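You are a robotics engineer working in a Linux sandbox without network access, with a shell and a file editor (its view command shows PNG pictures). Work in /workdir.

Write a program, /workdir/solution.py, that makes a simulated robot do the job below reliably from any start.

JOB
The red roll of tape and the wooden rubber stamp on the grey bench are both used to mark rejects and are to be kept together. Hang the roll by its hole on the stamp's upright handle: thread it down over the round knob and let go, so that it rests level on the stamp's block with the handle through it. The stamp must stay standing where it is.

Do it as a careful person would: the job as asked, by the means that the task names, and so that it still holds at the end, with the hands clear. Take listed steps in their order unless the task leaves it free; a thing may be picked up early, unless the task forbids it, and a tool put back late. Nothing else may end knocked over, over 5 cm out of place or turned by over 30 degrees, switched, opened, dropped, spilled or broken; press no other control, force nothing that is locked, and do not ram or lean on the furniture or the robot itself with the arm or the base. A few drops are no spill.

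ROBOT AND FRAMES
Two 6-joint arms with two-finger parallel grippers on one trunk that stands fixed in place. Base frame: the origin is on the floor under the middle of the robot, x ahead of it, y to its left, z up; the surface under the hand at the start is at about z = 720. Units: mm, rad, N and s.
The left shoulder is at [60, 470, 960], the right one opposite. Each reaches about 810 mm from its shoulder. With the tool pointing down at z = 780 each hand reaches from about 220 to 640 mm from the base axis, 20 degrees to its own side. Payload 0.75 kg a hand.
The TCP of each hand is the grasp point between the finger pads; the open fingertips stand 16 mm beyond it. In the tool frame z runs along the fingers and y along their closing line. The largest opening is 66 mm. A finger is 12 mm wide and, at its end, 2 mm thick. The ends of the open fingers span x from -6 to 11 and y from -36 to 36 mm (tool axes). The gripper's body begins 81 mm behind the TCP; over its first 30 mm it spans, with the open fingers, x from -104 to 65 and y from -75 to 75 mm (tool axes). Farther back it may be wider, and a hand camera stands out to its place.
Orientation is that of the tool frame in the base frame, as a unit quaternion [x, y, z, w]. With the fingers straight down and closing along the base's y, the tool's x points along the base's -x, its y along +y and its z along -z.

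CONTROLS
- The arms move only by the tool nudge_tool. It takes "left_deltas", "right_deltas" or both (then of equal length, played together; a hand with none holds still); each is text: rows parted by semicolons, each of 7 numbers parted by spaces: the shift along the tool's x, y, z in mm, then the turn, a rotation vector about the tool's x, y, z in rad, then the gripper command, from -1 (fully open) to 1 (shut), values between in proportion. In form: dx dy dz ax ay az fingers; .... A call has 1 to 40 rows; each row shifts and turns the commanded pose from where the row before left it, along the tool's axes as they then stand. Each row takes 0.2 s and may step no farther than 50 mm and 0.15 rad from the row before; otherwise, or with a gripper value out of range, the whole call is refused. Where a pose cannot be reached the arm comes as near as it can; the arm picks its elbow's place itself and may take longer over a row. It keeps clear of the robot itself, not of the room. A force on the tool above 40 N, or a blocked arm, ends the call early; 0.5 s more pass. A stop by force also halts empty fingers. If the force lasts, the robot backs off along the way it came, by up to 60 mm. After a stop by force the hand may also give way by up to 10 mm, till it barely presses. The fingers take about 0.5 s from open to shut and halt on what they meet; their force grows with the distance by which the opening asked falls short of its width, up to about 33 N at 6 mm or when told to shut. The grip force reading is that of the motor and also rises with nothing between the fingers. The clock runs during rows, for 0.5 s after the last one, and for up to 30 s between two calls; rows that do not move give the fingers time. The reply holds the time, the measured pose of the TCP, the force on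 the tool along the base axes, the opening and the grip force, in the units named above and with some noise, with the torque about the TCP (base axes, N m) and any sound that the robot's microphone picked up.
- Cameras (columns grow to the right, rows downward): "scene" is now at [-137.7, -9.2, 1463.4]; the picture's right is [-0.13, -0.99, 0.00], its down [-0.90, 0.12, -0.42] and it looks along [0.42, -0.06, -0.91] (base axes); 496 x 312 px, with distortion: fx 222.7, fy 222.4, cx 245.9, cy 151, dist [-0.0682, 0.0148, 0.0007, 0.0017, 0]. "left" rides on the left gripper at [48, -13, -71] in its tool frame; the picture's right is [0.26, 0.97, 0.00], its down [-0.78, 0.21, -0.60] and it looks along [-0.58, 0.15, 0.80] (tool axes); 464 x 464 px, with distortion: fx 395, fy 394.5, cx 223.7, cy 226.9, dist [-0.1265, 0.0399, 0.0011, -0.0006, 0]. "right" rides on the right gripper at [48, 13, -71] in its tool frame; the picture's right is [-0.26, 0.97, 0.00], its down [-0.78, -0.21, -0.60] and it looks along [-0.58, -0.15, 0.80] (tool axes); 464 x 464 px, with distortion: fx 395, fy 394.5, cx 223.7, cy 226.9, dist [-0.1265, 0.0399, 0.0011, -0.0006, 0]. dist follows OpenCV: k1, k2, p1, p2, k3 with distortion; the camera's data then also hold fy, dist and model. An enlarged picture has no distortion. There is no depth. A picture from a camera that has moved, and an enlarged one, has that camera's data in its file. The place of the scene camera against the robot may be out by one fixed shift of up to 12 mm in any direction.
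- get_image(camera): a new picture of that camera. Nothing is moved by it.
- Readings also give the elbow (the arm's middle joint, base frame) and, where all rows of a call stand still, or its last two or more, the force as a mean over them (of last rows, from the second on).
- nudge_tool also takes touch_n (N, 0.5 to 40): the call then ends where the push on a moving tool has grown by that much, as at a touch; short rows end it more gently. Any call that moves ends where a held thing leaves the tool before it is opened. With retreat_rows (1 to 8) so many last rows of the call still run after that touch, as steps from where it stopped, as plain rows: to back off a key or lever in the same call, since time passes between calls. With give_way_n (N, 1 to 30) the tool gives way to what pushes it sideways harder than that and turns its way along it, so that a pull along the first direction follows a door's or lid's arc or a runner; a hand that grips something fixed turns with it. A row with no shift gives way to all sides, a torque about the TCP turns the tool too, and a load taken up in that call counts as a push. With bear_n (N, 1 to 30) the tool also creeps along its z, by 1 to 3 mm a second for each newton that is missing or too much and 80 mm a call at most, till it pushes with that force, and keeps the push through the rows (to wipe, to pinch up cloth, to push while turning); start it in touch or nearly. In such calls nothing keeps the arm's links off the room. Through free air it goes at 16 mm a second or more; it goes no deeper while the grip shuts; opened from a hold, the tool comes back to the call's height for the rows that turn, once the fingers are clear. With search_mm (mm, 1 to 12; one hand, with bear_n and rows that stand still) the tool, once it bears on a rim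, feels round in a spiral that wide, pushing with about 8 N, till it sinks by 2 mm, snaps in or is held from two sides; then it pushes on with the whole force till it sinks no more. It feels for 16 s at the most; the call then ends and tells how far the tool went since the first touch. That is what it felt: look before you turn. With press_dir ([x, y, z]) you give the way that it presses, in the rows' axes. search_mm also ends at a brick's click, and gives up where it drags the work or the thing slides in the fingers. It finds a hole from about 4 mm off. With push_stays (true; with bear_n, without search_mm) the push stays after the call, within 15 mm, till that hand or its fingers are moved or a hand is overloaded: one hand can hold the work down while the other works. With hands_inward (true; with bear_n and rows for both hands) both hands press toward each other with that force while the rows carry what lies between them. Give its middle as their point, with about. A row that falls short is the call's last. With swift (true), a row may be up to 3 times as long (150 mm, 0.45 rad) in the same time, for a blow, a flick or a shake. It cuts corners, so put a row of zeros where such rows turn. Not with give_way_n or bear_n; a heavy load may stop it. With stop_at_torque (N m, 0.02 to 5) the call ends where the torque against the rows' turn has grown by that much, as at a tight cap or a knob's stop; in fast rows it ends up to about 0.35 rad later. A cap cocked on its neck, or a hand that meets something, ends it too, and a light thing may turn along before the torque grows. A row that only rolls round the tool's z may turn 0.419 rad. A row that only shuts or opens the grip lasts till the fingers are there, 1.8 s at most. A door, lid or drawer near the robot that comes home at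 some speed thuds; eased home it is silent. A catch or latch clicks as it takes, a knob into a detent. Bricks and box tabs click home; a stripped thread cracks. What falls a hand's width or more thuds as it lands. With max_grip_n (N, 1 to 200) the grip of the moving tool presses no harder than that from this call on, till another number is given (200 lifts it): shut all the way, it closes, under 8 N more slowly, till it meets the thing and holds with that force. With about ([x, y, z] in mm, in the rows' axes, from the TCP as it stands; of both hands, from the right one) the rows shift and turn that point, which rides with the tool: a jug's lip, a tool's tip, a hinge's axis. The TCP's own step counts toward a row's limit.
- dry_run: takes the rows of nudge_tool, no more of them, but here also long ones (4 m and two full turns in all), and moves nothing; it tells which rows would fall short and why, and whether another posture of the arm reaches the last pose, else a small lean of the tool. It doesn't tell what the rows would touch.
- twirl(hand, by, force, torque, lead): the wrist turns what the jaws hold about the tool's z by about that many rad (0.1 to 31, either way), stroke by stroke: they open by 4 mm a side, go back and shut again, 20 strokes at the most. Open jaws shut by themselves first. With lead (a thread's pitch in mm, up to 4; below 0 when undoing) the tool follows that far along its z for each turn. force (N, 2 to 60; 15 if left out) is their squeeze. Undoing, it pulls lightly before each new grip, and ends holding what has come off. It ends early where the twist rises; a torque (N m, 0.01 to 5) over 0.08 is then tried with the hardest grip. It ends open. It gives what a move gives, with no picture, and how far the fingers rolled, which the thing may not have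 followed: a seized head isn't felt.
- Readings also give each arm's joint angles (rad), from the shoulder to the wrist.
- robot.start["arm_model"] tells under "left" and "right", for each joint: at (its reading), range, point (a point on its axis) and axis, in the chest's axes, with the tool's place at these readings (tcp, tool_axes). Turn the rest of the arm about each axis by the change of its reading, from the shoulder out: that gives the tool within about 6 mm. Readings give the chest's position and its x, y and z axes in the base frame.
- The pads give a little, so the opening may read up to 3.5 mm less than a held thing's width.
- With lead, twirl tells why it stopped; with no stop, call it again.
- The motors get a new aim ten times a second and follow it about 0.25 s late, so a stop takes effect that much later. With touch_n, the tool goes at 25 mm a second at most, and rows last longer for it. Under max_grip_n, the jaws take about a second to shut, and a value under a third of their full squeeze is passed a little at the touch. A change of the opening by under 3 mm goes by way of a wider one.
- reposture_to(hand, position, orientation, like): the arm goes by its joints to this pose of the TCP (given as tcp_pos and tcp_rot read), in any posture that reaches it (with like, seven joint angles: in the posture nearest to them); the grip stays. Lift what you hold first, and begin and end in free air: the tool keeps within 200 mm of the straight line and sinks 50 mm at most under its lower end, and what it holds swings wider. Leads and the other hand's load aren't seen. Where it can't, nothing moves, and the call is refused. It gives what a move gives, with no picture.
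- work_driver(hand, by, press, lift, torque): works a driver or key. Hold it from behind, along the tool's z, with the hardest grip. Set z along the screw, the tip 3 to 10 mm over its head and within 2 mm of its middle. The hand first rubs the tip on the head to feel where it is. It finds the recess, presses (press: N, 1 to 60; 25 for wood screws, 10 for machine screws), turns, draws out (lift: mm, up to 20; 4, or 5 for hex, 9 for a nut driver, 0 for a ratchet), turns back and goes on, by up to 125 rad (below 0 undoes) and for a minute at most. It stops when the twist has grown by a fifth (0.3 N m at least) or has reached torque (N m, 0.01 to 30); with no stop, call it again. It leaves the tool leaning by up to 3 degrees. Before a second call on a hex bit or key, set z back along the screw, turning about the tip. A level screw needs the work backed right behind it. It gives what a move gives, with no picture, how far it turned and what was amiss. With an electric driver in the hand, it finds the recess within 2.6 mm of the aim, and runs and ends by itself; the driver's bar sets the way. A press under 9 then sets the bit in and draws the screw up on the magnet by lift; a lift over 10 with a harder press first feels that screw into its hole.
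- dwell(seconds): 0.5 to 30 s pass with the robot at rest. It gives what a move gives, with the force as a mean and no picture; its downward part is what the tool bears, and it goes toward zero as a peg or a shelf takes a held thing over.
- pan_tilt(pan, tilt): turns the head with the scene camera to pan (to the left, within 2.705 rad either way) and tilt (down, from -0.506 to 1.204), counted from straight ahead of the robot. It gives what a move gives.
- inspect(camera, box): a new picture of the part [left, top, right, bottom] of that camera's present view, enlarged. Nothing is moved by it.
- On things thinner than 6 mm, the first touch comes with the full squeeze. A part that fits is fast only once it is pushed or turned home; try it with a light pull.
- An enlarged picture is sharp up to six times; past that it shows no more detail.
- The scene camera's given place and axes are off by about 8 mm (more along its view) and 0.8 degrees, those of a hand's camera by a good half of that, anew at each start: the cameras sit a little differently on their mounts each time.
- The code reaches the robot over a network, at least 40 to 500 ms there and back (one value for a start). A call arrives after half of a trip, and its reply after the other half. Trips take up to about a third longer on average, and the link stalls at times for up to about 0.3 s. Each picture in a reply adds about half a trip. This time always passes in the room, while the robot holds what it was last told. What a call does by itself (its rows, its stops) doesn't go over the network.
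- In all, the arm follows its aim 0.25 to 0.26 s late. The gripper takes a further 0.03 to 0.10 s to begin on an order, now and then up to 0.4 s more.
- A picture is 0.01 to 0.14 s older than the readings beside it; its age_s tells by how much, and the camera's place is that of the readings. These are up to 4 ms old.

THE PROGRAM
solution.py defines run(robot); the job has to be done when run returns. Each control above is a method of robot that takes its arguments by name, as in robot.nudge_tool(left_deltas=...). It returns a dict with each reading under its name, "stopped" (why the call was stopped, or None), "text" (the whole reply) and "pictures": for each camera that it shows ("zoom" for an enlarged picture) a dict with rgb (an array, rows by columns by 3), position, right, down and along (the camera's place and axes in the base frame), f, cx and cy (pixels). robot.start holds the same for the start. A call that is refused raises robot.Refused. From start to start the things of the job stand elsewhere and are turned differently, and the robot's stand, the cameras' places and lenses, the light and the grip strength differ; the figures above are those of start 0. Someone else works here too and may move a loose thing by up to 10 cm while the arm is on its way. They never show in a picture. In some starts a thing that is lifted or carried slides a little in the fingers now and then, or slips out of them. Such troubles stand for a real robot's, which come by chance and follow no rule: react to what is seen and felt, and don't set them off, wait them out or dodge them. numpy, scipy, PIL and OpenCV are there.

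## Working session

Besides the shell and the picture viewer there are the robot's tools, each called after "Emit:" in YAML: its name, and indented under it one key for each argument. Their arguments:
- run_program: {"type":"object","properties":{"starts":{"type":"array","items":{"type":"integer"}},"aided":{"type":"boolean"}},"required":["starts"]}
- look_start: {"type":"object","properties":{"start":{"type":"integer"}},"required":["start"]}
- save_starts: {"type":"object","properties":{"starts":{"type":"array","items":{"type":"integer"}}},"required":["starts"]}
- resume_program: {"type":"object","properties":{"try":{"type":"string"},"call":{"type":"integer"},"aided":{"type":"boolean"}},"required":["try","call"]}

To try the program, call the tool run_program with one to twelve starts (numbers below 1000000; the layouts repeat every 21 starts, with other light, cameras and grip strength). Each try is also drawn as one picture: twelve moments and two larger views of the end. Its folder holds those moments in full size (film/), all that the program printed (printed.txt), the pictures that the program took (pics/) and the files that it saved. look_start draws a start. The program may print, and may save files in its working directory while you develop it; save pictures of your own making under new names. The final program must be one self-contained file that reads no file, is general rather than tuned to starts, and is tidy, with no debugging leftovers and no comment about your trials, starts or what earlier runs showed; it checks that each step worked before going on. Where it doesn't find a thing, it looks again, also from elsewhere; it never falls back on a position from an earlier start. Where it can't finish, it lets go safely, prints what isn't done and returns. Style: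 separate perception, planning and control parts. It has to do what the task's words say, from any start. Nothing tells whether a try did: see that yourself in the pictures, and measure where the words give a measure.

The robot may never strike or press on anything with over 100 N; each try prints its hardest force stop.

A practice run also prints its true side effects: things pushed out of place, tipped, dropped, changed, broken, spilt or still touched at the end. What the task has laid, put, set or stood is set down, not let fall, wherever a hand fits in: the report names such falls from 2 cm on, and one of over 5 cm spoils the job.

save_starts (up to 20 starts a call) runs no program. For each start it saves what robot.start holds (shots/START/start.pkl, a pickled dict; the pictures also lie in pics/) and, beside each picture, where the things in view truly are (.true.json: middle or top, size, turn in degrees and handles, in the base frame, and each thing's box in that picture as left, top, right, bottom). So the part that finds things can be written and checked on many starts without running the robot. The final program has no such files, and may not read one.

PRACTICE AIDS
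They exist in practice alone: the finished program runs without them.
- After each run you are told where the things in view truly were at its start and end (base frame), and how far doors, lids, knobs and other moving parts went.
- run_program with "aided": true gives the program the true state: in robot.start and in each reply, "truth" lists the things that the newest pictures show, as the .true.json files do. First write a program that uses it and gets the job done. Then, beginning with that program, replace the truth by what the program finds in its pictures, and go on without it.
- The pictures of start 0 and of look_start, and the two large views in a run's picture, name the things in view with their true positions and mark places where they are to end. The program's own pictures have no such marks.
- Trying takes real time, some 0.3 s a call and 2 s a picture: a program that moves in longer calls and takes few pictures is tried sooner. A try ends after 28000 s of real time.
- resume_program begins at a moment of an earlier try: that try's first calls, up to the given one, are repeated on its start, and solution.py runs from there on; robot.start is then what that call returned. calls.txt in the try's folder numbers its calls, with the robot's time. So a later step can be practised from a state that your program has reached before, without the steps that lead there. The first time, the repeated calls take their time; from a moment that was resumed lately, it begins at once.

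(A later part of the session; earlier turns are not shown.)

Emit:
run_program:
  starts: [311,312,313,314,315,316,317,318,319,320]

```text
start 311: the program ran to its end; ended at 194 s after 109 calls; force stops 0; side effects: none; picture: runs/053_start311/film.png
truly, at the start (base frame, mm): roll of marking tape middle [437.0, -169.0, 729.0], turned -3.0 degrees; rubber stamp middle [359.0, 150.0, 759.0], turned 114.0 degrees; lid middle [660.0, 210.0, 930.0], turned -70.0 degrees; small white cup middle [560.0, 50.0, 759.0], turned -90.0 degrees; circuit board middle [560.0, -170.0, 729.0], turned -86.0 degrees; battery pack middle [600.0, -50.0, 731.0], turned -80.0 degrees; test button middle [542.0, -340.0, 772.0], slid to -0.0 (shut 0.0, open 4.0); water bottle middle [660.0, 210.0, 826.0], turned -70.0 degrees; aluminium plate middle [550.0, 320.0, 721.0], turned -96.0 degrees; hex key middle [635.0, -210.0, 722.0], turned -85.0 degrees; flash button middle [542.0, -390.0, 772.0], slid to -0.0 (shut 0.0, open 4.0)
truly, at the end (base frame, mm): roll of marking tape middle [361.0, 151.0, 746.0], turned -112.0 degrees; rubber stamp middle [359.0, 150.0, 759.0], turned 114.0 degrees; flash button middle [542.0, -390.0, 772.0], slid to -0.0 (shut 0.0, open 4.0); test button middle [542.0, -340.0, 772.0], slid to -0.0 (shut 0.0, open 4.0); inspect button middle [600.0, 470.0, 787.0], slid to -0.0 (shut 0.0, open 4.0); aluminium plate middle [550.0, 320.0, 721.0], turned -96.0 degrees; lid middle [660.0, 210.0, 930.0], turned -70.0 degrees; tester lid clamp middle [621.0, -518.0, 817.0], turned to 90.0 degrees (shut 0.0, open 90.0); circuit board middle [560.0, -170.0, 729.0], turned -86.0 degrees; tester lid middle [678.0, -420.0, 800.0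], turned to -0.0 degrees (shut 0.0, open 100.0); reset button middle [680.0, 445.0, 787.0], slid to -0.0 (shut 0.0, open 4.0); water bottle middle [660.0, 210.0, 826.0], turned -70.0 degrees; aluminium plate middle [650.0, 340.0, 721.0], turned -82.0 degrees; sprung pin bed middle [680.0, -420.0, 768.0], slid to -0.0 (shut 0.0, open 1.0); hex key middle [635.0, -210.0, 722.0], turned -85.0 degrees
truly, parts that move: test button slides from 0 (shut) to 4 (open) mm: -0 at the start, -0 to -0 on the way, -0 at the end; flash button slides from 0 (shut) to 4 (open) mm: -0 at the start, -0 to -0 on the way, -0 at the end; inspect button slides from 0 (shut) to 4 (open) mm: -0 at the start, -0 to -0 on the way, -0 at the end; engrave button slides from 0 (shut) to 4 (open) mm: -0 at the start, -0 to -0 on the way, -0 at the end; reset button slides from 0 (shut) to 4 (open) mm: -0 at the start, -0 to -0 on the way, -0 at the end; main switch turns from 0 (shut) to 90 (open) degrees: 0 at the start, 0 to 0 on the way, 0 at the end; tester lid clamp turns from 0 (shut) to 90 (open) degrees: 90 at the start, 90 to 90 on the way, 90 at the end; tester lid turns from 0 (shut) to 100 (open) degrees: -0 at the start, -0 to -0 on the way, -0 at the end
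Setback: the roll has moved.
Done: the roll rests level on the stamp's block, with the handle through it.

start 312: the program ran to its end; ended at 81 s after 65 calls; force stops 0; side effects: none; picture: runs/053_start312/film.png
truly, at the start (base frame, mm): roll of marking tape middle [299.0, -46.0, 729.0], turned 136.0 degrees; rubber stamp middle [436.0, 6.0, 759.0], turned -93.0 degrees; lid middle [580.0, 260.0, 930.0], turned -70.0 degrees; small white cup middle [480.0, 100.0, 759.0], turned -90.0 degrees; water bottle middle [580.0, 260.0, 826.0], turned -70.0 degrees; battery pack middle [520.0, 0.0, 731.0], turned -80.0 degrees; circuit board middle [480.0, -120.0, 729.0], turned -86.0 degrees; test button middle [542.0, -290.0, 772.0], slid to -0.0 (shut 0.0, open 4.0); flash button middle [542.0, -340.0, 772.0], slid to -0.0 (shut 0.0, open 4.0); hex key middle [555.0, -160.0, 722.0], turned -85.0 degrees; aluminium plate middle [470.0, 370.0, 721.0], turned -96.0 degrees; battery pack middle [650.0, 65.0, 731.0], turned -95.0 degrees
truly, at the end (base frame, mm): roll of marking tape middle [436.0, 6.0, 746.0], turned 179.0 degrees; rubber stamp middle [436.0, 6.0, 759.0], turned -93.0 degrees; lid middle [580.0, 260.0, 930.0], turned -70.0 degrees; aluminium plate middle [470.0, 370.0, 721.0], turned -96.0 degrees; flash button middle [542.0, -340.0, 772.0], slid to -0.0 (shut 0.0, open 4.0); test button middle [542.0, -290.0, 772.0], slid to -0.0 (shut 0.0, open 4.0); water bottle middle [580.0, 260.0, 826.0], turned -70.0 degrees; tester lid clamp middle [621.0, -468.0, 817.0], turned to 90.0 degrees (shut 0.0, open 90.0); aluminium plate middle [570.0, 390.0, 721.0], turned -82.0 degrees; small white cup middle [480.0, 100.0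, 759.0], turned -90.0 degrees; circuit board middle [480.0, -120.0, 729.0], turned -86.0 degrees; tester lid middle [678.0, -370.0, 800.0], turned to -0.0 degrees (shut 0.0, open 100.0); hex key middle [555.0, -160.0, 722.0], turned -85.0 degrees; engrave button middle [600.0, 600.0, 787.0], slid to -0.0 (shut 0.0, open 4.0); sprung pin bed middle [680.0, -370.0, 768.0], slid to -0.0 (shut 0.0, open 1.0); reset button middle [680.0, 495.0, 787.0], slid to -0.0 (shut 0.0, open 4.0)
truly, parts that move: test button slides from 0 (shut) to 4 (open) mm: -0 at the start, -0 to -0 on the way, -0 at the end; flash button slides from 0 (shut) to 4 (open) mm: -0 at the start, -0 to -0 on the way, -0 at the end; inspect button slides from 0 (shut) to 4 (open) mm: -0 at the start, -0 to -0 on the way, -0 at the end; engrave button slides from 0 (shut) to 4 (open) mm: -0 at the start, -0 to -0 on the way, -0 at the end; reset button slides from 0 (shut) to 4 (open) mm: -0 at the start, -0 to -0 on the way, -0 at the end; tester lid clamp turns from 0 (shut) to 90 (open) degrees: 90 at the start, 90 to 90 on the way, 90 at the end; tester lid turns from 0 (shut) to 100 (open) degrees: -0 at the start, -0 to -0 on the way, -0 at the end; sprung pin bed slides from 0 (shut) to 1 (open) mm: -0 at the start, -0 to -0 on the way, -0 at the end
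Done: the roll rests level on the stamp's block, with the handle through it.

start 313: the program ran to its end; ended at 109 s after 76 calls; force stops 0; side effects: none; picture: runs/053_start313/film.png
truly, at the start (base frame, mm): roll of marking tape middle [369.0, -122.0, 729.0], turned 40.0 degrees; rubber stamp middle [423.0, 67.0, 759.0], turned 164.0 degrees; lid middle [707.0, 110.0, 930.0], turned -70.0 degrees; aluminium plate middle [597.0, 220.0, 721.0], turned -96.0 degrees; water bottle middle [707.0, 110.0, 826.0], turned -70.0 degrees; small white cup middle [607.0, -50.0, 759.0], turned -90.0 degrees; circuit board middle [607.0, -270.0, 729.0], turned -86.0 degrees; inspect button middle [650.0, 370.0, 787.0], slid to -0.0 (shut 0.0, open 4.0); battery pack middle [647.0, -150.0, 731.0], turned -80.0 degrees; test button middle [592.0, -440.0, 772.0], slid to -0.0 (shut 0.0, open 4.0); aluminium plate middle [697.0, 240.0, 721.0], turned -82.0 degrees; hex key middle [682.0, -310.0, 722.0], turned -85.0 degrees; reset button middle [730.0, 345.0, 787.0], slid to -0.0 (shut 0.0, open 4.0)
truly, at the end (base frame, mm): roll of marking tape middle [424.0, 66.0, 746.0], turned 86.0 degrees; rubber stamp middle [423.0, 67.0, 759.0], turned 165.0 degrees; test button middle [592.0, -440.0, 772.0], slid to -0.0 (shut 0.0, open 4.0); flash button middle [592.0, -490.0, 772.0], slid to -0.0 (shut 0.0, open 4.0); inspect button middle [650.0, 370.0, 787.0], slid to -0.0 (shut 0.0, open 4.0); engrave button middle [650.0, 450.0, 787.0], slid to -0.0 (shut 0.0, open 4.0); circuit board middle [607.0, -270.0, 729.0], turned -86.0 degrees; aluminium plate middle [597.0, 220.0, 721.0], turned -96.0 degrees; main switch middle [650.0, 550.0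, 791.0], turned to 0.0 degrees (shut 0.0, open 90.0); hex key middle [682.0, -310.0, 722.0], turned -85.0 degrees
truly, parts that move: inspect button slides from 0 (shut) to 4 (open) mm: -0 at the start, -0 to -0 on the way, -0 at the end; test button slides from 0 (shut) to 4 (open) mm: -0 at the start, -0 to -0 on the way, -0 at the end; reset button slides from 0 (shut) to 4 (open) mm: -0 at the start, -0 to -0 on the way, -0 at the end; main switch turns from 0 (shut) to 90 (open) degrees: 0 at the start, 0 to 0 on the way, 0 at the end; flash button slides from 0 (shut) to 4 (open) mm: -0 at the start, -0 to -0 on the way, -0 at the end; engrave button slides from 0 (shut) to 4 (open) mm: -0 at the start, -0 to -0 on the way, -0 at the end
Setback: the roll has moved.
Done: the roll rests level on the stamp's block, with the handle through it.

start 314: the program ran to its end; ended at 106 s after 68 calls; force stops 0; side effects: none; picture: runs/053_start314/film.png
truly, at the start (base frame, mm): roll of marking tape middle [295.0, -200.0, 729.0], turned -67.0 degrees; rubber stamp middle [416.0, 88.0, 759.0], turned -73.0 degrees; lid middle [593.0, 210.0, 930.0], turned -70.0 degrees; small white cup middle [493.0, 50.0, 759.0], turned -90.0 degrees; water bottle middle [593.0, 210.0, 826.0], turned -70.0 degrees; battery pack middle [533.0, -50.0, 731.0], turned -80.0 degrees; circuit board middle [493.0, -170.0, 729.0], turned -86.0 degrees; aluminium plate middle [483.0, 320.0, 721.0], turned -96.0 degrees; test button middle [542.0, -340.0, 772.0], slid to -0.0 (shut 0.0, open 4.0); hex key middle [568.0, -210.0, 722.0], turned -85.0 degrees; battery pack middle [663.0, 15.0, 731.0], turned -95.0 degrees; flash button middle [542.0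, -390.0, 772.0], slid to -0.0 (shut 0.0, open 4.0); aluminium plate middle [583.0, 340.0, 721.0], turned -82.0 degrees
truly, at the end (base frame, mm): roll of marking tape middle [415.0, 88.0, 746.0], turned -82.0 degrees; rubber stamp middle [416.0, 88.0, 759.0], turned -73.0 degrees; flash button middle [542.0, -390.0, 772.0], slid to -0.0 (shut 0.0, open 4.0); test button middle [542.0, -340.0, 772.0], slid to -0.0 (shut 0.0, open 4.0); lid middle [593.0, 210.0, 930.0], turned -70.0 degrees; aluminium plate middle [483.0, 320.0, 721.0], turned -96.0 degrees; inspect button middle [600.0, 470.0, 787.0], slid to -0.0 (shut 0.0, open 4.0); water bottle middle [593.0, 210.0, 826.0], turned -70.0 degrees; tester lid clamp middle [621.0, -518.0, 817.0], turned to 90.0 degrees (shut 0.0, open 90.0); circuit board middle [493.0, -170.0, 729.0], turned -86.0 degrees; aluminium plate middle [583.0, 340.0, 721.0], turned -82.0 degrees; hex key middle [568.0, -210.0, 722.0], turned -85.0 degrees; tester lid middle [678.0, -420.0, 800.0], turned to -0.0 degrees (shut 0.0, open 100.0); reset button middle [680.0, 445.0, 787.0], slid to -0.0 (shut 0.0, open 4.0); sprung pin bed middle [680.0, -420.0, 768.0], slid to -0.0 (shut 0.0, open 1.0); small white cup middle [493.0, 50.0, 759.0], turned -90.0 degrees
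truly, parts that move: test button slides from 0 (shut) to 4 (open) mm: -0 at the start, -0 to -0 on the way, -0 at the end; flash button slides from 0 (shut) to 4 (open) mm: -0 at the start, -0 to -0 on the way, -0 at the end; inspect button slides from 0 (shut) to 4 (open) mm: -0 at the start, -0 to -0 on the way, -0 at the end; engrave button slides from 0 (shut) to 4 (open) mm: -0 at the start, -0 to -0 on the way, -0 at the end; reset button slides from 0 (shut) to 4 (open) mm: -0 at the start, -0 to -0 on the way, -0 at the end; main switch turns from 0 (shut) to 90 (open) degrees: 0 at the start, 0 to 0 on the way, 0 at the end; tester lid clamp turns from 0 (shut) to 90 (open) degrees: 90 at the start, 90 to 90 on the way, 90 at the end; tester lid turns from 0 (shut) to 100 (open) degrees: -0 at the start, -0 to -0 on the way, -0 at the end
Setback: the roll has moved.
Done: the roll rests level on the stamp's block, with the handle through it.

start 315: the program ran to its end; ended at 97 s after 70 calls; force stops 0; side effects: none; picture: runs/053_start315/film.png
truly, at the start (base frame, mm): roll of marking tape middle [341.0, -238.0, 729.0], turned 152.0 degrees; rubber stamp middle [367.0, 25.0, 759.0], turned 157.0 degrees; small white cup middle [517.0, 0.0, 759.0], turned -90.0 degrees; test button middle [492.0, -390.0, 772.0], slid to -0.0 (shut 0.0, open 4.0); lid middle [617.0, 160.0, 930.0], turned -70.0 degrees; flash button middle [492.0, -440.0, 772.0], slid to -0.0 (shut 0.0, open 4.0); battery pack middle [557.0, -100.0, 731.0], turned -80.0 degrees; circuit board middle [517.0, -220.0, 729.0], turned -86.0 degrees; water bottle middle [617.0, 160.0, 826.0], turned -70.0 degrees; hex key middle [592.0, -260.0, 722.0],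 turned -85.0 degrees; tester lid middle [628.0, -470.0, 800.0], turned to -0.0 degrees (shut 0.0, open 100.0); tester lid clamp middle [571.0, -568.0, 817.0], turned to 90.0 degrees (shut 0.0, open 90.0); aluminium plate middle [507.0, 270.0, 721.0], turned -96.0 degrees; sprung pin bed middle [630.0, -470.0, 768.0], slid to -0.0 (shut 0.0, open 1.0); battery pack middle [687.0, -35.0, 731.0], turned -95.0 degrees
truly, at the end (base frame, mm): roll of marking tape middle [369.0, 26.0, 746.0], turned 159.0 degrees; rubber stamp middle [367.0, 25.0, 759.0], turned 157.0 degrees; test button middle [492.0, -390.0, 772.0], slid to -0.0 (shut 0.0, open 4.0); flash button middle [492.0, -440.0, 772.0], slid to -0.0 (shut 0.0, open 4.0); inspect button middle [550.0, 420.0, 787.0], slid to -0.0 (shut 0.0, open 4.0); aluminium plate middle [507.0, 270.0, 721.0], turned -96.0 degrees; tester lid clamp middle [571.0, -568.0, 817.0], turned to 90.0 degrees (shut 0.0, open 90.0); circuit board middle [517.0, -220.0, 729.0], turned -86.0 degrees; reset button middle [630.0, 395.0, 787.0], slid to -0.0 (shut 0.0, open 4.0); tester lid middle [628.0, -470.0, 800.0], turned to -0.0 degrees (shut 0.0, open 100.0); lid middle [617.0, 160.0, 930.0], turned -70.0 degrees; main switch middle [550.0, 600.0, 791.0], turned to 0.0 degrees (shut 0.0, open 90.0); hex key middle [592.0, -260.0, 722.0], turned -85.0 degrees; sprung pin bed middle [630.0, -470.0, 768.0], slid to -0.0 (shut 0.0, open 1.0); aluminium plate middle [607.0, 290.0, 721.0], turned -82.0 degrees; water bottle middle [617.0, 160.0, 826.0], turned -70.0 degrees
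truly, parts that move: test button slides from 0 (shut) to 4 (open) mm: -0 at the start, -0 to -0 on the way, -0 at the end; flash button slides from 0 (shut) to 4 (open) mm: -0 at the start, -0 to -0 on the way, -0 at the end; tester lid turns from 0 (shut) to 100 (open) degrees: -0 at the start, -0 to -0 on the way, -0 at the end; tester lid clamp turns from 0 (shut) to 90 (open) degrees: 90 at the start, 90 to 90 on the way, 90 at the end; sprung pin bed slides from 0 (shut) to 1 (open) mm: -0 at the start, -0 to -0 on the way, -0 at the end; reset button slides from 0 (shut) to 4 (open) mm: -0 at the start, -0 to -0 on the way, -0 at the end; inspect button slides from 0 (shut) to 4 (open) mm: -0 at the start, -0 to -0 on the way, -0 at the end; main switch turns from 0 (shut) to 90 (open) degrees: 0 at the start, 0 to 0 on the way, 0 at the end
Setback: the roll has moved.
Done: the roll rests level on the stamp's block, with the handle through it.

start 316: the program ran to its end; ended at 92 s after 59 calls; force stops 0; side effects: none; picture: runs/053_start316/film.png
truly, at the start (base frame, mm): roll of marking tape middle [326.0, -140.0, 729.0], turned -144.0 degrees; rubber stamp middle [314.0, -1.0, 759.0], turned -106.0 degrees; small white cup middle [514.0, 50.0, 759.0], turned -90.0 degrees; lid middle [614.0, 210.0, 930.0], turned -70.0 degrees; water bottle middle [614.0, 210.0, 826.0], turned -70.0 degrees; battery pack middle [554.0, -50.0, 731.0], turned -80.0 degrees; aluminium plate middle [504.0, 320.0, 721.0], turned -96.0 degrees; test button middle [492.0, -340.0, 772.0], slid to -0.0 (shut 0.0, open 4.0); circuit board middle [514.0, -170.0, 729.0], turned -86.0 degrees; flash button middle [492.0, -390.0, 772.0], slid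 to -0.0 (shut 0.0, open 4.0); battery pack middle [684.0, 15.0, 731.0], turned -95.0 degrees; aluminium plate middle [604.0, 340.0, 721.0], turned -82.0 degrees
truly, at the end (base frame, mm): roll of marking tape middle [312.0, -4.0, 746.0], turned -7.0 degrees; rubber stamp middle [314.0, -1.0, 759.0], turned -106.0 degrees; flash button middle [492.0, -390.0, 772.0], slid to -0.0 (shut 0.0, open 4.0); test button middle [492.0, -340.0, 772.0], slid to -0.0 (shut 0.0, open 4.0); inspect button middle [550.0, 470.0, 787.0], slid to -0.0 (shut 0.0, open 4.0); aluminium plate middle [504.0, 320.0, 721.0], turned -96.0 degrees; tester lid clamp middle [571.0, -518.0, 817.0], turned to 90.0 degrees (shut 0.0, open 90.0); lid middle [614.0, 210.0, 930.0], turned -70.0 degrees; engrave button middle [550.0, 550.0, 787.0], slid to -0.0 (shut 0.0, open 4.0); tester lid middle [628.0, -420.0, 800.0], turned to -0.0 degrees (shut 0.0, open 100.0); reset button middle [630.0, 445.0, 787.0], slid to -0.0 (shut 0.0, open 4.0); sprung pin bed middle [630.0, -420.0, 768.0], slid to -0.0 (shut 0.0, open 1.0); circuit board middle [514.0, -170.0, 729.0], turned -86.0 degrees; water bottle middle [614.0, 210.0, 826.0], turned -70.0 degrees; aluminium plate middle [604.0, 340.0, 721.0], turned -82.0 degrees; hex key middle [589.0, -210.0, 722.0], turned -85.0 degrees
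truly, parts that move: test button slides from 0 (shut) to 4 (open) mm: -0 at the start, -0 to -0 on the way, -0 at the end; flash button slides from 0 (shut) to 4 (open) mm: -0 at the start, -0 to -0 on the way, -0 at the end; inspect button slides from 0 (shut) to 4 (open) mm: -0 at the start, -0 to -0 on the way, -0 at the end; engrave button slides from 0 (shut) to 4 (open) mm: -0 at the start, -0 to -0 on the way, -0 at the end; reset button slides from 0 (shut) to 4 (open) mm: -0 at the start, -0 to -0 on the way, -0 at the end; tester lid clamp turns from 0 (shut) to 90 (open) degrees: 90 at the start, 90 to 90 on the way, 90 at the end; tester lid turns from 0 (shut) to 100 (open) degrees: -0 at the start, -0 to -0 on the way, -0 at the end; sprung pin bed slides from 0 (shut) to 1 (open) mm: -0 at the start, -0 to -0 on the way, -0 at the end
Done: the roll rests level on the stamp's block, with the handle through it.

start 317: the program ran to its end; ended at 95 s after 53 calls; force stops 0; side effects: none; picture: runs/053_start317/film.png
truly, at the start (base frame, mm): roll of marking tape middle [373.0, -54.0, 729.0], turned -114.0 degrees; rubber stamp middle [396.0, 122.0, 759.0], turned -27.0 degrees; lid middle [580.0, 178.0, 930.0], turned -70.0 degrees; small white cup middle [480.0, 18.0, 759.0], turned -90.0 degrees; water bottle middle [580.0, 178.0, 826.0], turned -70.0 degrees; aluminium plate middle [470.0, 288.0, 721.0], turned -96.0 degrees; circuit board middle [480.0, -202.0, 729.0], turned -86.0 degrees; battery pack middle [520.0, -82.0, 731.0], turned -80.0 degrees; test button middle [492.0, -340.0, 772.0], slid to -0.0 (shut 0.0, open 4.0); hex key middle [555.0, -242.0, 722.0], turned -85.0 degrees; aluminium plate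 middle [570.0, 308.0, 721.0], turned -82.0 degrees; flash button middle [492.0, -390.0, 772.0], slid to -0.0 (shut 0.0, open 4.0); battery pack middle [650.0, -17.0, 731.0], turned -95.0 degrees
truly, at the end (base frame, mm): roll of marking tape middle [395.0, 123.0, 746.0], turned -156.0 degrees; rubber stamp middle [396.0, 122.0, 759.0], turned -27.0 degrees; flash button middle [492.0, -390.0, 772.0], slid to -0.0 (shut 0.0, open 4.0); test button middle [492.0, -340.0, 772.0], slid to -0.0 (shut 0.0, open 4.0); aluminium plate middle [470.0, 288.0, 721.0], turned -96.0 degrees; inspect button middle [550.0, 470.0, 787.0], slid to -0.0 (shut 0.0, open 4.0); lid middle [580.0, 178.0, 930.0], turned -70.0 degrees; tester lid clamp middle [571.0, -518.0, 817.0], turned to 90.0 degrees (shut 0.0, open 90.0); circuit board middle [480.0, -202.0, 729.0], turned -86.0 degrees; engrave button middle [550.0, 550.0, 787.0], slid to -0.0 (shut 0.0, open 4.0); tester lid middle [628.0, -420.0, 800.0], turned to -0.0 degrees (shut 0.0, open 100.0); water bottle middle [580.0, 178.0, 826.0], turned -70.0 degrees; aluminium plate middle [570.0, 308.0, 721.0], turned -82.0 degrees; hex key middle [555.0, -242.0, 722.0], turned -85.0 degrees; reset button middle [630.0, 445.0, 787.0], slid to -0.0 (shut 0.0, open 4.0); sprung pin bed middle [630.0, -420.0, 768.0], slid to -0.0 (shut 0.0, open 1.0)
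truly, parts that move: test button slides from 0 (shut) to 4 (open) mm: -0 at the start, -0 to -0 on the way, -0 at the end; flash button slides from 0 (shut) to 4 (open) mm: -0 at the start, -0 to -0 on the way, -0 at the end; inspect button slides from 0 (shut) to 4 (open) mm: -0 at the start, -0 to -0 on the way, -0 at the end; engrave button slides from 0 (shut) to 4 (open) mm: -0 at the start, -0 to -0 on the way, -0 at the end; reset button slides from 0 (shut) to 4 (open) mm: -0 at the start, -0 to -0 on the way, -0 at the end; main switch turns from 0 (shut) to 90 (open) degrees: 0 at the start, 0 to 0 on the way, 0 at the end; tester lid clamp turns from 0 (shut) to 90 (open) degrees: 90 at the start, 90 to 90 on the way, 90 at the end; tester lid turns from 0 (shut) to 100 (open) degrees: -0 at the start, -0 to -0 on the way, -0 at the end
Done: the roll rests level on the stamp's block, with the handle through it.

start 318: the program ran to its end; ended at 121 s after 89 calls; force stops 0; side effects: none; picture: runs/053_start318/film.png
truly, at the start (base frame, mm): roll of marking tape middle [343.0, -173.0, 729.0], turned -92.0 degrees; rubber stamp middle [357.0, 215.0, 759.0], turned -57.0 degrees; lid middle [621.0, 260.0, 930.0], turned -70.0 degrees; test button middle [492.0, -290.0, 772.0], slid to -0.0 (shut 0.0, open 4.0); small white cup middle [521.0, 100.0, 759.0], turned -90.0 degrees; flash button middle [492.0, -340.0, 772.0], slid to -0.0 (shut 0.0, open 4.0); circuit board middle [521.0, -120.0, 729.0], turned -86.0 degrees; water bottle middle [621.0, 260.0, 826.0], turned -70.0 degrees; hex key middle [596.0, -160.0, 722.0], turned -85.0 degrees; battery pack middle [561.0, 0.0, 731.0], turned -80.0 degrees; aluminium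 plate middle [511.0, 370.0, 721.0], turned -96.0 degrees; tester lid middle [628.0, -370.0, 800.0], turned to -0.0 degrees (shut 0.0, open 100.0); sprung pin bed middle [630.0, -370.0, 768.0], slid to -0.0 (shut 0.0, open 1.0); tester lid clamp middle [571.0, -468.0, 817.0], turned to 90.0 degrees (shut 0.0, open 90.0); battery pack middle [691.0, 65.0, 731.0], turned -95.0 degrees; aluminium plate middle [611.0, 390.0, 721.0], turned -82.0 degrees
truly, at the end (base frame, mm): roll of marking tape middle [360.0, 214.0, 746.0], turned 165.0 degrees; rubber stamp middle [357.0, 215.0, 759.0], turned -57.0 degrees; flash button middle [492.0, -340.0, 772.0], slid to -0.0 (shut 0.0, open 4.0); test button middle [492.0, -290.0, 772.0], slid to -0.0 (shut 0.0, open 4.0); tester lid clamp middle [571.0, -468.0, 817.0], turned to 90.0 degrees (shut 0.0, open 90.0); lid middle [621.0, 260.0, 930.0], turned -70.0 degrees; aluminium plate middle [511.0, 370.0, 721.0], turned -96.0 degrees; tester lid middle [628.0, -370.0, 800.0], turned to -0.0 degrees (shut 0.0, open 100.0); water bottle middle [621.0, 260.0, 826.0], turned -70.0 degrees; sprung pin bed middle [630.0, -370.0, 768.0], slid to -0.0 (shut 0.0, open 1.0); aluminium plate middle [611.0, 390.0, 721.0], turned -82.0 degrees; circuit board middle [521.0, -120.0, 729.0], turned -86.0 degrees; small white cup middle [521.0, 100.0, 759.0], turned -90.0 degrees; hex key middle [596.0, -160.0, 722.0], turned -85.0 degrees; main switch middle [550.0, 700.0, 791.0], turned to 0.0 degrees (shut 0.0, open 90.0)
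truly, parts that move: test button slides from 0 (shut) to 4 (open) mm: -0 at the start, -0 to -0 on the way, -0 at the end; flash button slides from 0 (shut) to 4 (open) mm: -0 at the start, -0 to -0 on the way, -0 at the end; tester lid turns from 0 (shut) to 100 (open) degrees: -0 at the start, -0 to -0 on the way, -0 at the end; sprung pin bed slides from 0 (shut) to 1 (open) mm: -0 at the start, -0 to -0 on the way, -0 at the end; tester lid clamp turns from 0 (shut) to 90 (open) degrees: 90 at the start, 90 to 90 on the way, 90 at the end; inspect button slides from 0 (shut) to 4 (open) mm: -0 at the start, -0 to -0 on the way, -0 at the end; engrave button slides from 0 (shut) to 4 (open) mm: -0 at the start, -0 to -0 on the way, -0 at the end; reset button slides from 0 (shut) to 4 (open) mm: -0 at the start, -0 to -0 on the way, -0 at the end
Done: the roll rests level on the stamp's block, with the handle through it.

start 319: the program ran to its end; ended at 144 s after 107 calls; force stops 0; side effects: none; picture: runs/053_start319/film.png
truly, at the start (base frame, mm): roll of marking tape middle [412.0, -255.0, 729.0], turned 168.0 degrees; rubber stamp middle [457.0, 82.0, 759.0], turned -31.0 degrees; circuit board middle [593.0, -220.0, 729.0], turned -86.0 degrees; test button middle [642.0, -390.0, 772.0], slid to -0.0 (shut 0.0, open 4.0); flash button middle [642.0, -440.0, 772.0], slid to -0.0 (shut 0.0, open 4.0); hex key middle [668.0, -260.0, 722.0], turned -85.0 degrees; battery pack middle [633.0, -100.0, 731.0], turned -80.0 degrees; small white cup middle [593.0, 0.0, 759.0], turned -90.0 degrees; lid middle [693.0, 160.0, 930.0], turned -70.0 degrees
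truly, at the end (base frame, mm): roll of marking tape middle [457.0, 82.0, 746.0], turned 135.0 degrees; rubber stamp middle [457.0, 82.0, 759.0], turned -31.0 degrees; aluminium plate middle [583.0, 270.0, 721.0], turned -96.0 degrees; test button middle [642.0, -390.0, 772.0], slid to -0.0 (shut 0.0, open 4.0); flash button middle [642.0, -440.0, 772.0], slid to -0.0 (shut 0.0, open 4.0); circuit board middle [593.0, -220.0, 729.0], turned -86.0 degrees; inspect button middle [700.0, 420.0, 787.0], slid to -0.0 (shut 0.0, open 4.0); lid middle [693.0, 160.0, 930.0], turned -70.0 degrees; engrave button middle [700.0, 500.0, 787.0], slid to -0.0 (shut 0.0, open 4.0); hex key middle [668.0, -260.0, 722.0], turned -85.0 degrees
truly, parts that move: test button slides from 0 (shut) to 4 (open) mm: -0 at the start, -0 to -0 on the way, -0 at the end; flash button slides from 0 (shut) to 4 (open) mm: -0 at the start, -0 to -0 on the way, -0 at the end; inspect button slides from 0 (shut) to 4 (open) mm: -0 at the start, -0 to -0 on the way, -0 at the end; engrave button slides from 0 (shut) to 4 (open) mm: -0 at the start, -0 to -0 on the way, -0 at the end; tester lid turns from 0 (shut) to 100 (open) degrees: -0 at the start, -0 to -0 on the way, -0 at the end; sprung pin bed slides from 0 (shut) to 1 (open) mm: -0 at the start, -0 to -0 on the way, -0 at the end; tester lid clamp turns from 0 (shut) to 90 (open) degrees: 90 at the start, 90 to 90 on the way, 90 at the end
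Setback: the roll has moved.
Done: the roll rests level on the stamp's block, with the handle through it.

start 320: the program ran to its end; ended at 248 s after 129 calls; force stops 0; side effects: none; picture: runs/053_start320/film.png
truly, at the start (base frame, mm): roll of marking tape middle [237.0, -131.0, 729.0], turned 17.0 degrees; rubber stamp middle [307.0, 89.0, 759.0], turned -119.0 degrees; small white cup middle [509.0, 50.0, 759.0], turned -90.0 degrees; lid middle [609.0, 210.0, 930.0], turned -70.0 degrees; test button middle [492.0, -340.0, 772.0], slid to -0.0 (shut 0.0, open 4.0); flash button middle [492.0, -390.0, 772.0], slid to -0.0 (shut 0.0, open 4.0); circuit board middle [509.0, -170.0, 729.0], turned -86.0 degrees; water bottle middle [609.0, 210.0, 826.0], turned -70.0 degrees; battery pack middle [549.0, -50.0, 731.0], turned -80.0 degrees; hex key middle [584.0, -210.0, 722.0], turned -85.0 degrees; aluminium plate middle [499.0, 320.0, 721.0], turned -96.0 degrees; tester lid middle [628.0, -420.0, 800.0], turned to -0.0 degrees (shut 0.0, open 100.0); tester lid clamp middle [571.0, -518.0, 817.0], turned to 90.0 degrees (shut 0.0, open 90.0); sprung pin bed middle [630.0, -420.0, 768.0], slid to -0.0 (shut 0.0, open 1.0); battery pack middle [679.0, 15.0, 731.0], turned -95.0 degrees; aluminium plate middle [599.0, 340.0, 721.0], turned -82.0 degrees
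truly, at the end (base frame, mm): roll of marking tape middle [308.0, 89.0, 746.0], turned 153.0 degrees; rubber stamp middle [307.0, 89.0, 759.0], turned -119.0 degrees; flash button middle [492.0, -390.0, 772.0], slid to -0.0 (shut 0.0, open 4.0); test button middle [492.0, -340.0, 772.0], slid to -0.0 (shut 0.0, open 4.0); inspect button middle [550.0, 470.0, 787.0], slid to -0.0 (shut 0.0, open 4.0); aluminium plate middle [499.0, 320.0, 721.0], turned -96.0 degrees; lid middle [609.0, 210.0, 930.0], turned -70.0 degrees; tester lid clamp middle [571.0, -518.0, 817.0], turned to 90.0 degrees (shut 0.0, open 90.0); engrave button middle [550.0, 550.0, 787.0], slid to -0.0 (shut 0.0, open 4.0); tester lid middle [628.0, -420.0, 800.0], turned to -0.0 degrees (shut 0.0, open 100.0); reset button middle [630.0, 445.0, 787.0], slid to -0.0 (shut 0.0, open 4.0); water bottle middle [609.0, 210.0, 826.0], turned -70.0 degrees; circuit board middle [509.0, -170.0, 729.0], turned -86.0 degrees; sprung pin bed middle [630.0, -420.0, 768.0], slid to -0.0 (shut 0.0, open 1.0); aluminium plate middle [599.0, 340.0, 721.0], turned -82.0 degrees; hex key middle [584.0, -210.0, 722.0], turned -85.0 degrees
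truly, parts that move: test button slides from 0 (shut) to 4 (open) mm: -0 at the start, -0 to -0 on the way, -0 at the end; flash button slides from 0 (shut) to 4 (open) mm: -0 at the start, -0 to -0 on the way, -0 at the end; tester lid turns from 0 (shut) to 100 (open) degrees: -0 at the start, -0 to -0 on the way, -0 at the end; tester lid clamp turns from 0 (shut) to 90 (open) degrees: 90 at the start, 90 to 90 on the way, 90 at the end; sprung pin bed slides from 0 (shut) to 1 (open) mm: -0 at the start, -0 to -0 on the way, -0 at the end; inspect button slides from 0 (shut) to 4 (open) mm: -0 at the start, -0 to -0 on the way, -0 at the end; engrave button slides from 0 (shut) to 4 (open) mm: -0 at the start, -0 to -0 on the way, -0 at the end; reset button slides from 0 (shut) to 4 (open) mm: -0 at the start, -0 to -0 on the way, -0 at the end
Setback: the roll has moved.
Done: the roll rests level on the stamp's block, with the handle through it.
```

View /workdir/runs/053_start320/film.png

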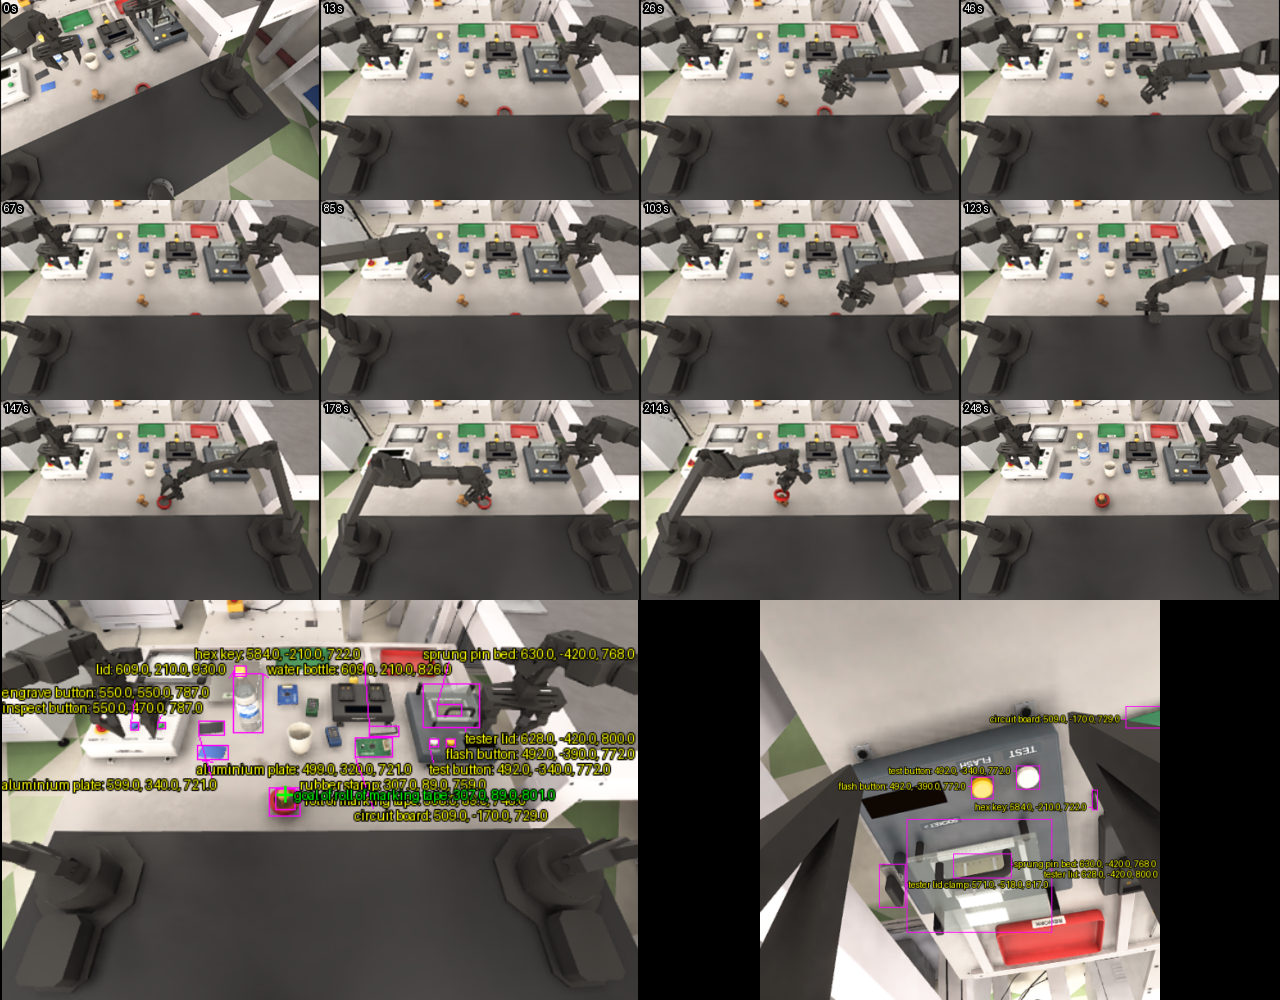

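View /workdir/runs/053_start311/film.png

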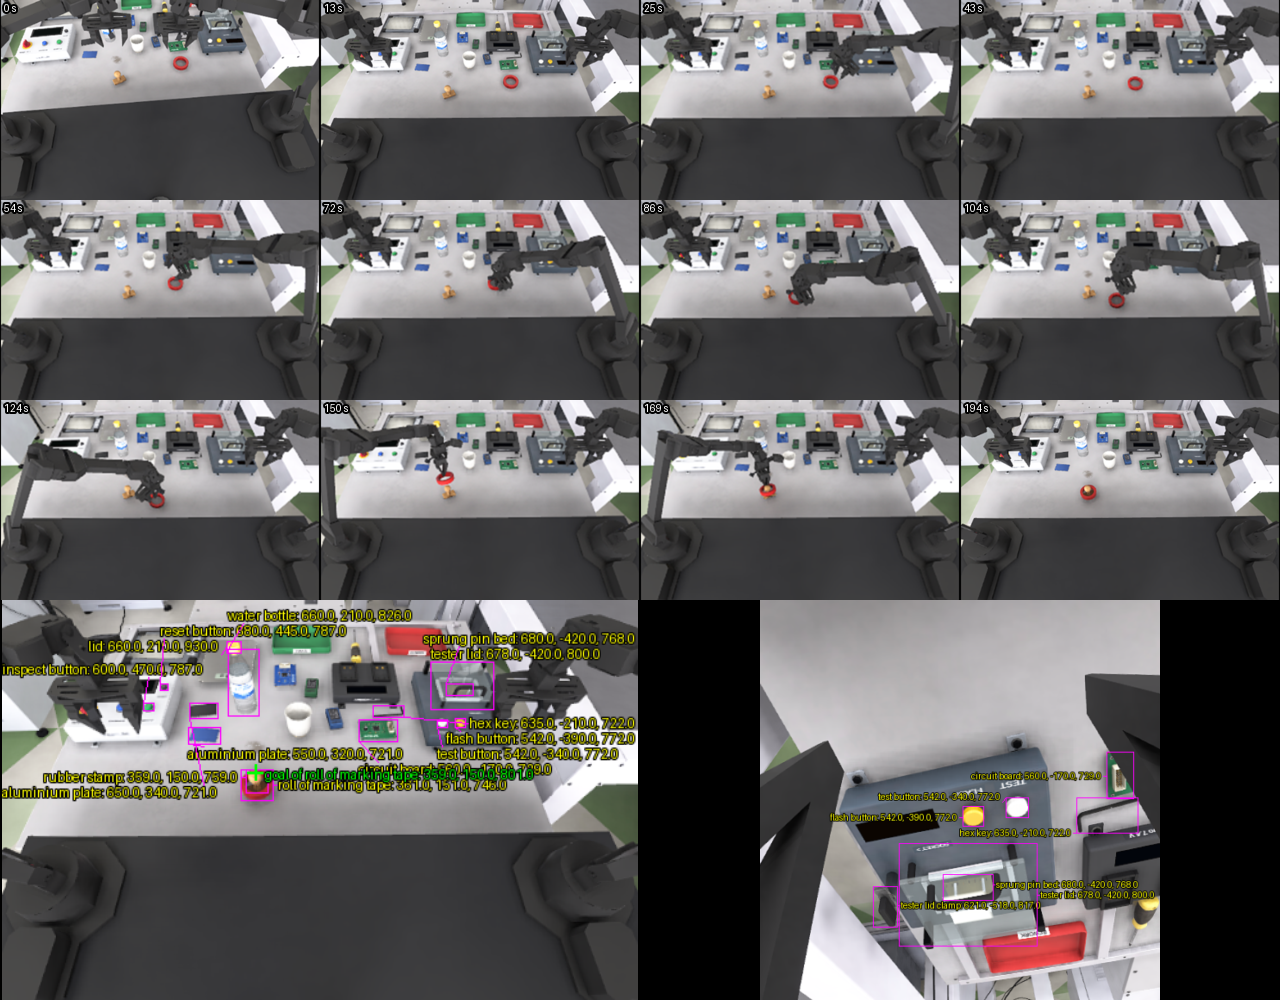

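```bash
cd /workdir && ls runs/053_start320 runs/053_start320/film; for d in runs/052_start3* runs/053_start3*; do echo "$d: $(cat $d/printed.txt | tr '\n' '|' | cut -c1-200)"; done; awk '{printf "%s:%s:%s ", $1,$2,$4}' runs/053_start320/calls.txt; echo; awk '{printf "%s:%s:%s ", $1,$2,$4}' runs/053_start311/calls.txt; echo; grep -n "def run" -A45 solution.py | head -120
```

```text
runs/053_start320:
calls.txt
film
film.png
pics
printed.txt
solution.py

runs/053_start320/film:
00_0s.png
01_13s.png
02_26s.png
03_46s.png
04_67s.png
05_85s.png
06_103s.png
07_123s.png
08_147s.png
09_178s.png
10_214s.png
11_248s.png
runs/052_start300: Done: the roll rests level on the stamp's block, with the handle through it.|
runs/052_start301: Setback: the roll has moved.|Done: the roll rests level on the stamp's block, with the handle through it.|
runs/052_start302: Setback: the roll has moved.|Done: the roll rests level on the stamp's block, with the handle through it.|
runs/052_start303: Done: the roll rests level on the stamp's block, with the handle through it.|
runs/052_start304: Setback: the roll has moved.|Done: the roll rests level on the stamp's block, with the handle through it.|
runs/052_start305: Setback: the roll has moved.|Done: the roll rests level on the stamp's block, with the handle through it.|
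runs/052_start306: Done: the roll rests level on the stamp's block, with the handle through it.|
runs/052_start307: Setback: the right arm did not get there (stopped in row 1 (right hand): the held thing left the tool; the commanded pose is now the measured one).|Done: the roll rests level on the stamp's block, wit
runs/052_start308: Setback: the roll has moved.|Done: the roll rests level on the stamp's block, with the handle through it.|
runs/052_start309: Done: the roll rests level on the stamp's block, with the handle through it.|
runs/052_start310: Setback: the roll has moved.|Done: the roll rests level on the stamp's block, with the handle through it.|
runs/053_start311: Setback: the roll has moved.|Done: the roll rests level on the stamp's block, with the handle through it.|
runs/053_start312: Done: the roll rests level on the stamp's block, with the handle through it.|
runs/053_start313: Setback: the roll has moved.|Done: the roll rests level on the stamp's block, with the handle through it.|
runs/053_start314: Setback: the roll has moved.|Done: the roll rests level on the stamp's block, with the handle through it.|
runs/053_start315: Setback: the roll has moved.|Done: the roll rests level on the stamp's block, with the handle through it.|
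runs/053_start316: Done: the roll rests level on the stamp's block, with the handle through it.|
runs/053_start317: Done: the roll rests level on the stamp's block, with the handle through it.|
runs/053_start318: Done: the roll rests level on the stamp's block, with the handle through it.|
runs/053_start319: Setback: the roll has moved.|Done: the roll rests level on the stamp's block, with the handle through it.|
runs/053_start320: Setback: the roll has moved.|Done: the roll rests level on the stamp's block, with the handle through it.|
1:3.3:nudge_tool 2:5.6:nudge_tool 3:7.3:pan_tilt 4:7.7:get_image 5:8.3:inspect 6:13.2:pan_tilt 7:13.6:get_image 8:14.2:inspect 9:19.6:nudge_tool 10:19.9:get_image 11:23.7:nudge_tool 12:24.1:get_image 13:26.3:nudge_tool 14:30.8:nudge_tool 15:32.5:nudge_tool 16:33.0:get_image 17:35.1:nudge_tool 18:35.5:get_image 19:37.5:nudge_tool 20:39.0:nudge_tool 21:40.9:nudge_tool 22:43.3:nudge_tool 23:45.4:nudge_tool 24:48.3:nudge_tool 25:49.7:pan_tilt 26:50.2:get_image 27:50.8:inspect 28:54.7:nudge_tool 29:55.1:get_image 30:58.9:nudge_tool 31:62.5:nudge_tool 32:62.9:get_image 33:66.9:nudge_tool 34:69.6:nudge_tool 35:70.0:get_image 36:73.1:nudge_tool 37:75.8:nudge_tool 38:76.2:get_image 39:79.3:nudge_tool 40:85.0:nudge_tool 41:85.5:get_image 42:92.3:nudge_tool 43:93.7:pan_tilt 44:94.0:get_image 45:94.7:inspect 46:103.1:nudge_tool 47:103.5:get_image 48:105.6:nudge_tool 49:107.9:nudge_tool 50:109.8:nudge_tool 51:110.1:get_image 52:112.7:nudge_tool 53:113.1:get_image 54:115.4:nudge_tool 55:115.8:get_image 56:117.8:nudge_tool 57:118.2:get_image 58:120.2:nudge_tool 59:120.7:get_image 60:122.7:nudge_tool 61:124.8:nudge_tool 62:125.2:get_image 63:128.4:nudge_tool 64:130.9:nudge_tool 65:131.3:get_image 66:134.5:nudge_tool 67:134.9:get_image 68:137.1:nudge_tool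 69:139.0:nudge_tool 70:139.4:get_image 71:141.5:nudge_tool 72:143.2:nudge_tool 73:145.7:nudge_tool 74:147.3:nudge_tool 75:149.2:nudge_tool 76:151.3:nudge_tool 77:153.9:nudge_tool 78:156.0:nudge_tool 79:157.7:nudge_tool 80:162.8:nudge_tool 81:167.1:nudge_tool 82:167.5:get_image 83:168.3:get_image 84:171.6:nudge_tool 85:173.5:nudge_tool 86:175.3:nudge_tool 87:175.7:get_image 88:178.2:nudge_tool 89:178.6:get_image 90:180.8:nudge_tool 91:181.3:get_image 92:183.4:nudge_tool 93:183.8:get_image 94:185.8:nudge_tool 95:186.2:get_image 96:188.3:nudge_tool 97:190.4:nudge_tool 98:190.8:get_image 99:194.4:nudge_tool 100:200.6:nudge_tool 101:200.9:get_image 102:203.8:nudge_tool 103:205.6:nudge_tool 104:206.0:get_image 105:208.2:nudge_tool 106:208.7:get_image 107:210.9:nudge_tool 108:211.3:get_image 109:213.5:nudge_tool 110:213.9:get_image 111:216.0:nudge_tool 112:216.6:get_image 113:218.7:nudge_tool 114:219.2:get_image 115:221.2:nudge_tool 116:221.6:get_image 117:223.6:nudge_tool 118:224.1:get_image 119:225.9:nudge_tool 120:227.4:nudge_tool 121:229.0:nudge_tool 122:230.7:nudge_tool 123:232.7:nudge_tool 124:235.1:nudge_tool 125:237.1:nudge_tool 126:239.0:nudge_tool 127:241.2:nudge_tool 128:241.6:get_image 129:248.1:nudge_tool 
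1:3.3:nudge_tool 2:6.3:nudge_tool 3:7.8:pan_tilt 4:8.2:get_image 5:8.9:inspect 6:12.8:pan_tilt 7:13.2:get_image 8:13.9:inspect 9:18.2:nudge_tool 10:18.6:get_image 11:20.8:nudge_tool 12:22.8:nudge_tool 13:24.6:nudge_tool 14:25.1:get_image 15:27.6:nudge_tool 16:28.0:get_image 17:29.9:nudge_tool 18:31.7:nudge_tool 19:33.7:nudge_tool 20:36.3:nudge_tool 21:39.3:nudge_tool 22:42.7:nudge_tool 23:44.1:pan_tilt 24:44.6:get_image 25:45.3:inspect 26:47.8:pan_tilt 27:48.3:get_image 28:49.0:inspect 29:53.9:nudge_tool 30:54.4:get_image 31:56.7:nudge_tool 32:58.6:nudge_tool 33:60.4:nudge_tool 34:60.9:get_image 35:63.2:nudge_tool 36:63.6:get_image 37:65.9:nudge_tool 38:66.4:get_image 39:68.5:nudge_tool 40:69.0:get_image 41:71.2:nudge_tool 42:71.6:get_image 43:73.7:nudge_tool 44:75.9:nudge_tool 45:76.4:get_image 46:79.6:nudge_tool 47:82.0:nudge_tool 48:82.4:get_image 49:85.5:nudge_tool 50:85.9:get_image 51:88.3:nudge_tool 52:88.8:get_image 53:90.9:nudge_tool 54:92.7:nudge_tool 55:94.3:nudge_tool 56:96.2:nudge_tool 57:98.4:nudge_tool 58:101.0:nudge_tool 59:103.4:nudge_tool 60:105.6:nudge_tool 61:110.1:nudge_tool 62:114.2:nudge_tool 63:114.7:get_image 64:117.0:nudge_tool 65:119.4:nudge_tool 66:121.1:nudge_tool 67:121.6:get_image 68:124.2:nudge_tool 69:124.6:get_image 70:127.0:nudge_tool 71:127.5:get_image 72:129.6:nudge_tool 73:130.1:get_image 74:132.3:nudge_tool 75:132.7:get_image 76:134.9:nudge_tool 77:137.1:nudge_tool 78:137.5:get_image 79:140.9:nudge_tool 80:146.3:nudge_tool 81:146.8:get_image 82:149.7:nudge_tool 83:151.5:nudge_tool 84:151.9:get_image 85:154.2:nudge_tool 86:154.7:get_image 87:156.9:nudge_tool 88:157.4:get_image 89:159.8:nudge_tool 90:160.3:get_image 91:162.6:nudge_tool 92:163.1:get_image 93:165.4:nudge_tool 94:165.9:get_image 95:168.0:nudge_tool 96:168.5:get_image 97:170.7:nudge_tool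 98:171.1:get_image 99:173.3:nudge_tool 100:175.1:nudge_tool 101:176.6:nudge_tool 102:178.4:nudge_tool 103:180.3:nudge_tool 104:182.7:nudge_tool 105:184.9:nudge_tool 106:186.8:nudge_tool 107:188.8:nudge_tool 108:189.2:get_image 109:193.6:nudge_tool 
1200:def run(robot):
1201-    job = Job(robot)
1202-    if job.persist(job.attempt, 12):
1203-        print("Done: the roll rests level on the stamp's block, with the handle through it.")
1204-    else:
1205-        print("Not done: the roll does not hang level on the stamp's handle.")
1206-    if not job.persist(job.clear_hands, 3):
1207-        print("Not done: the hands could not be taken clear.")
```

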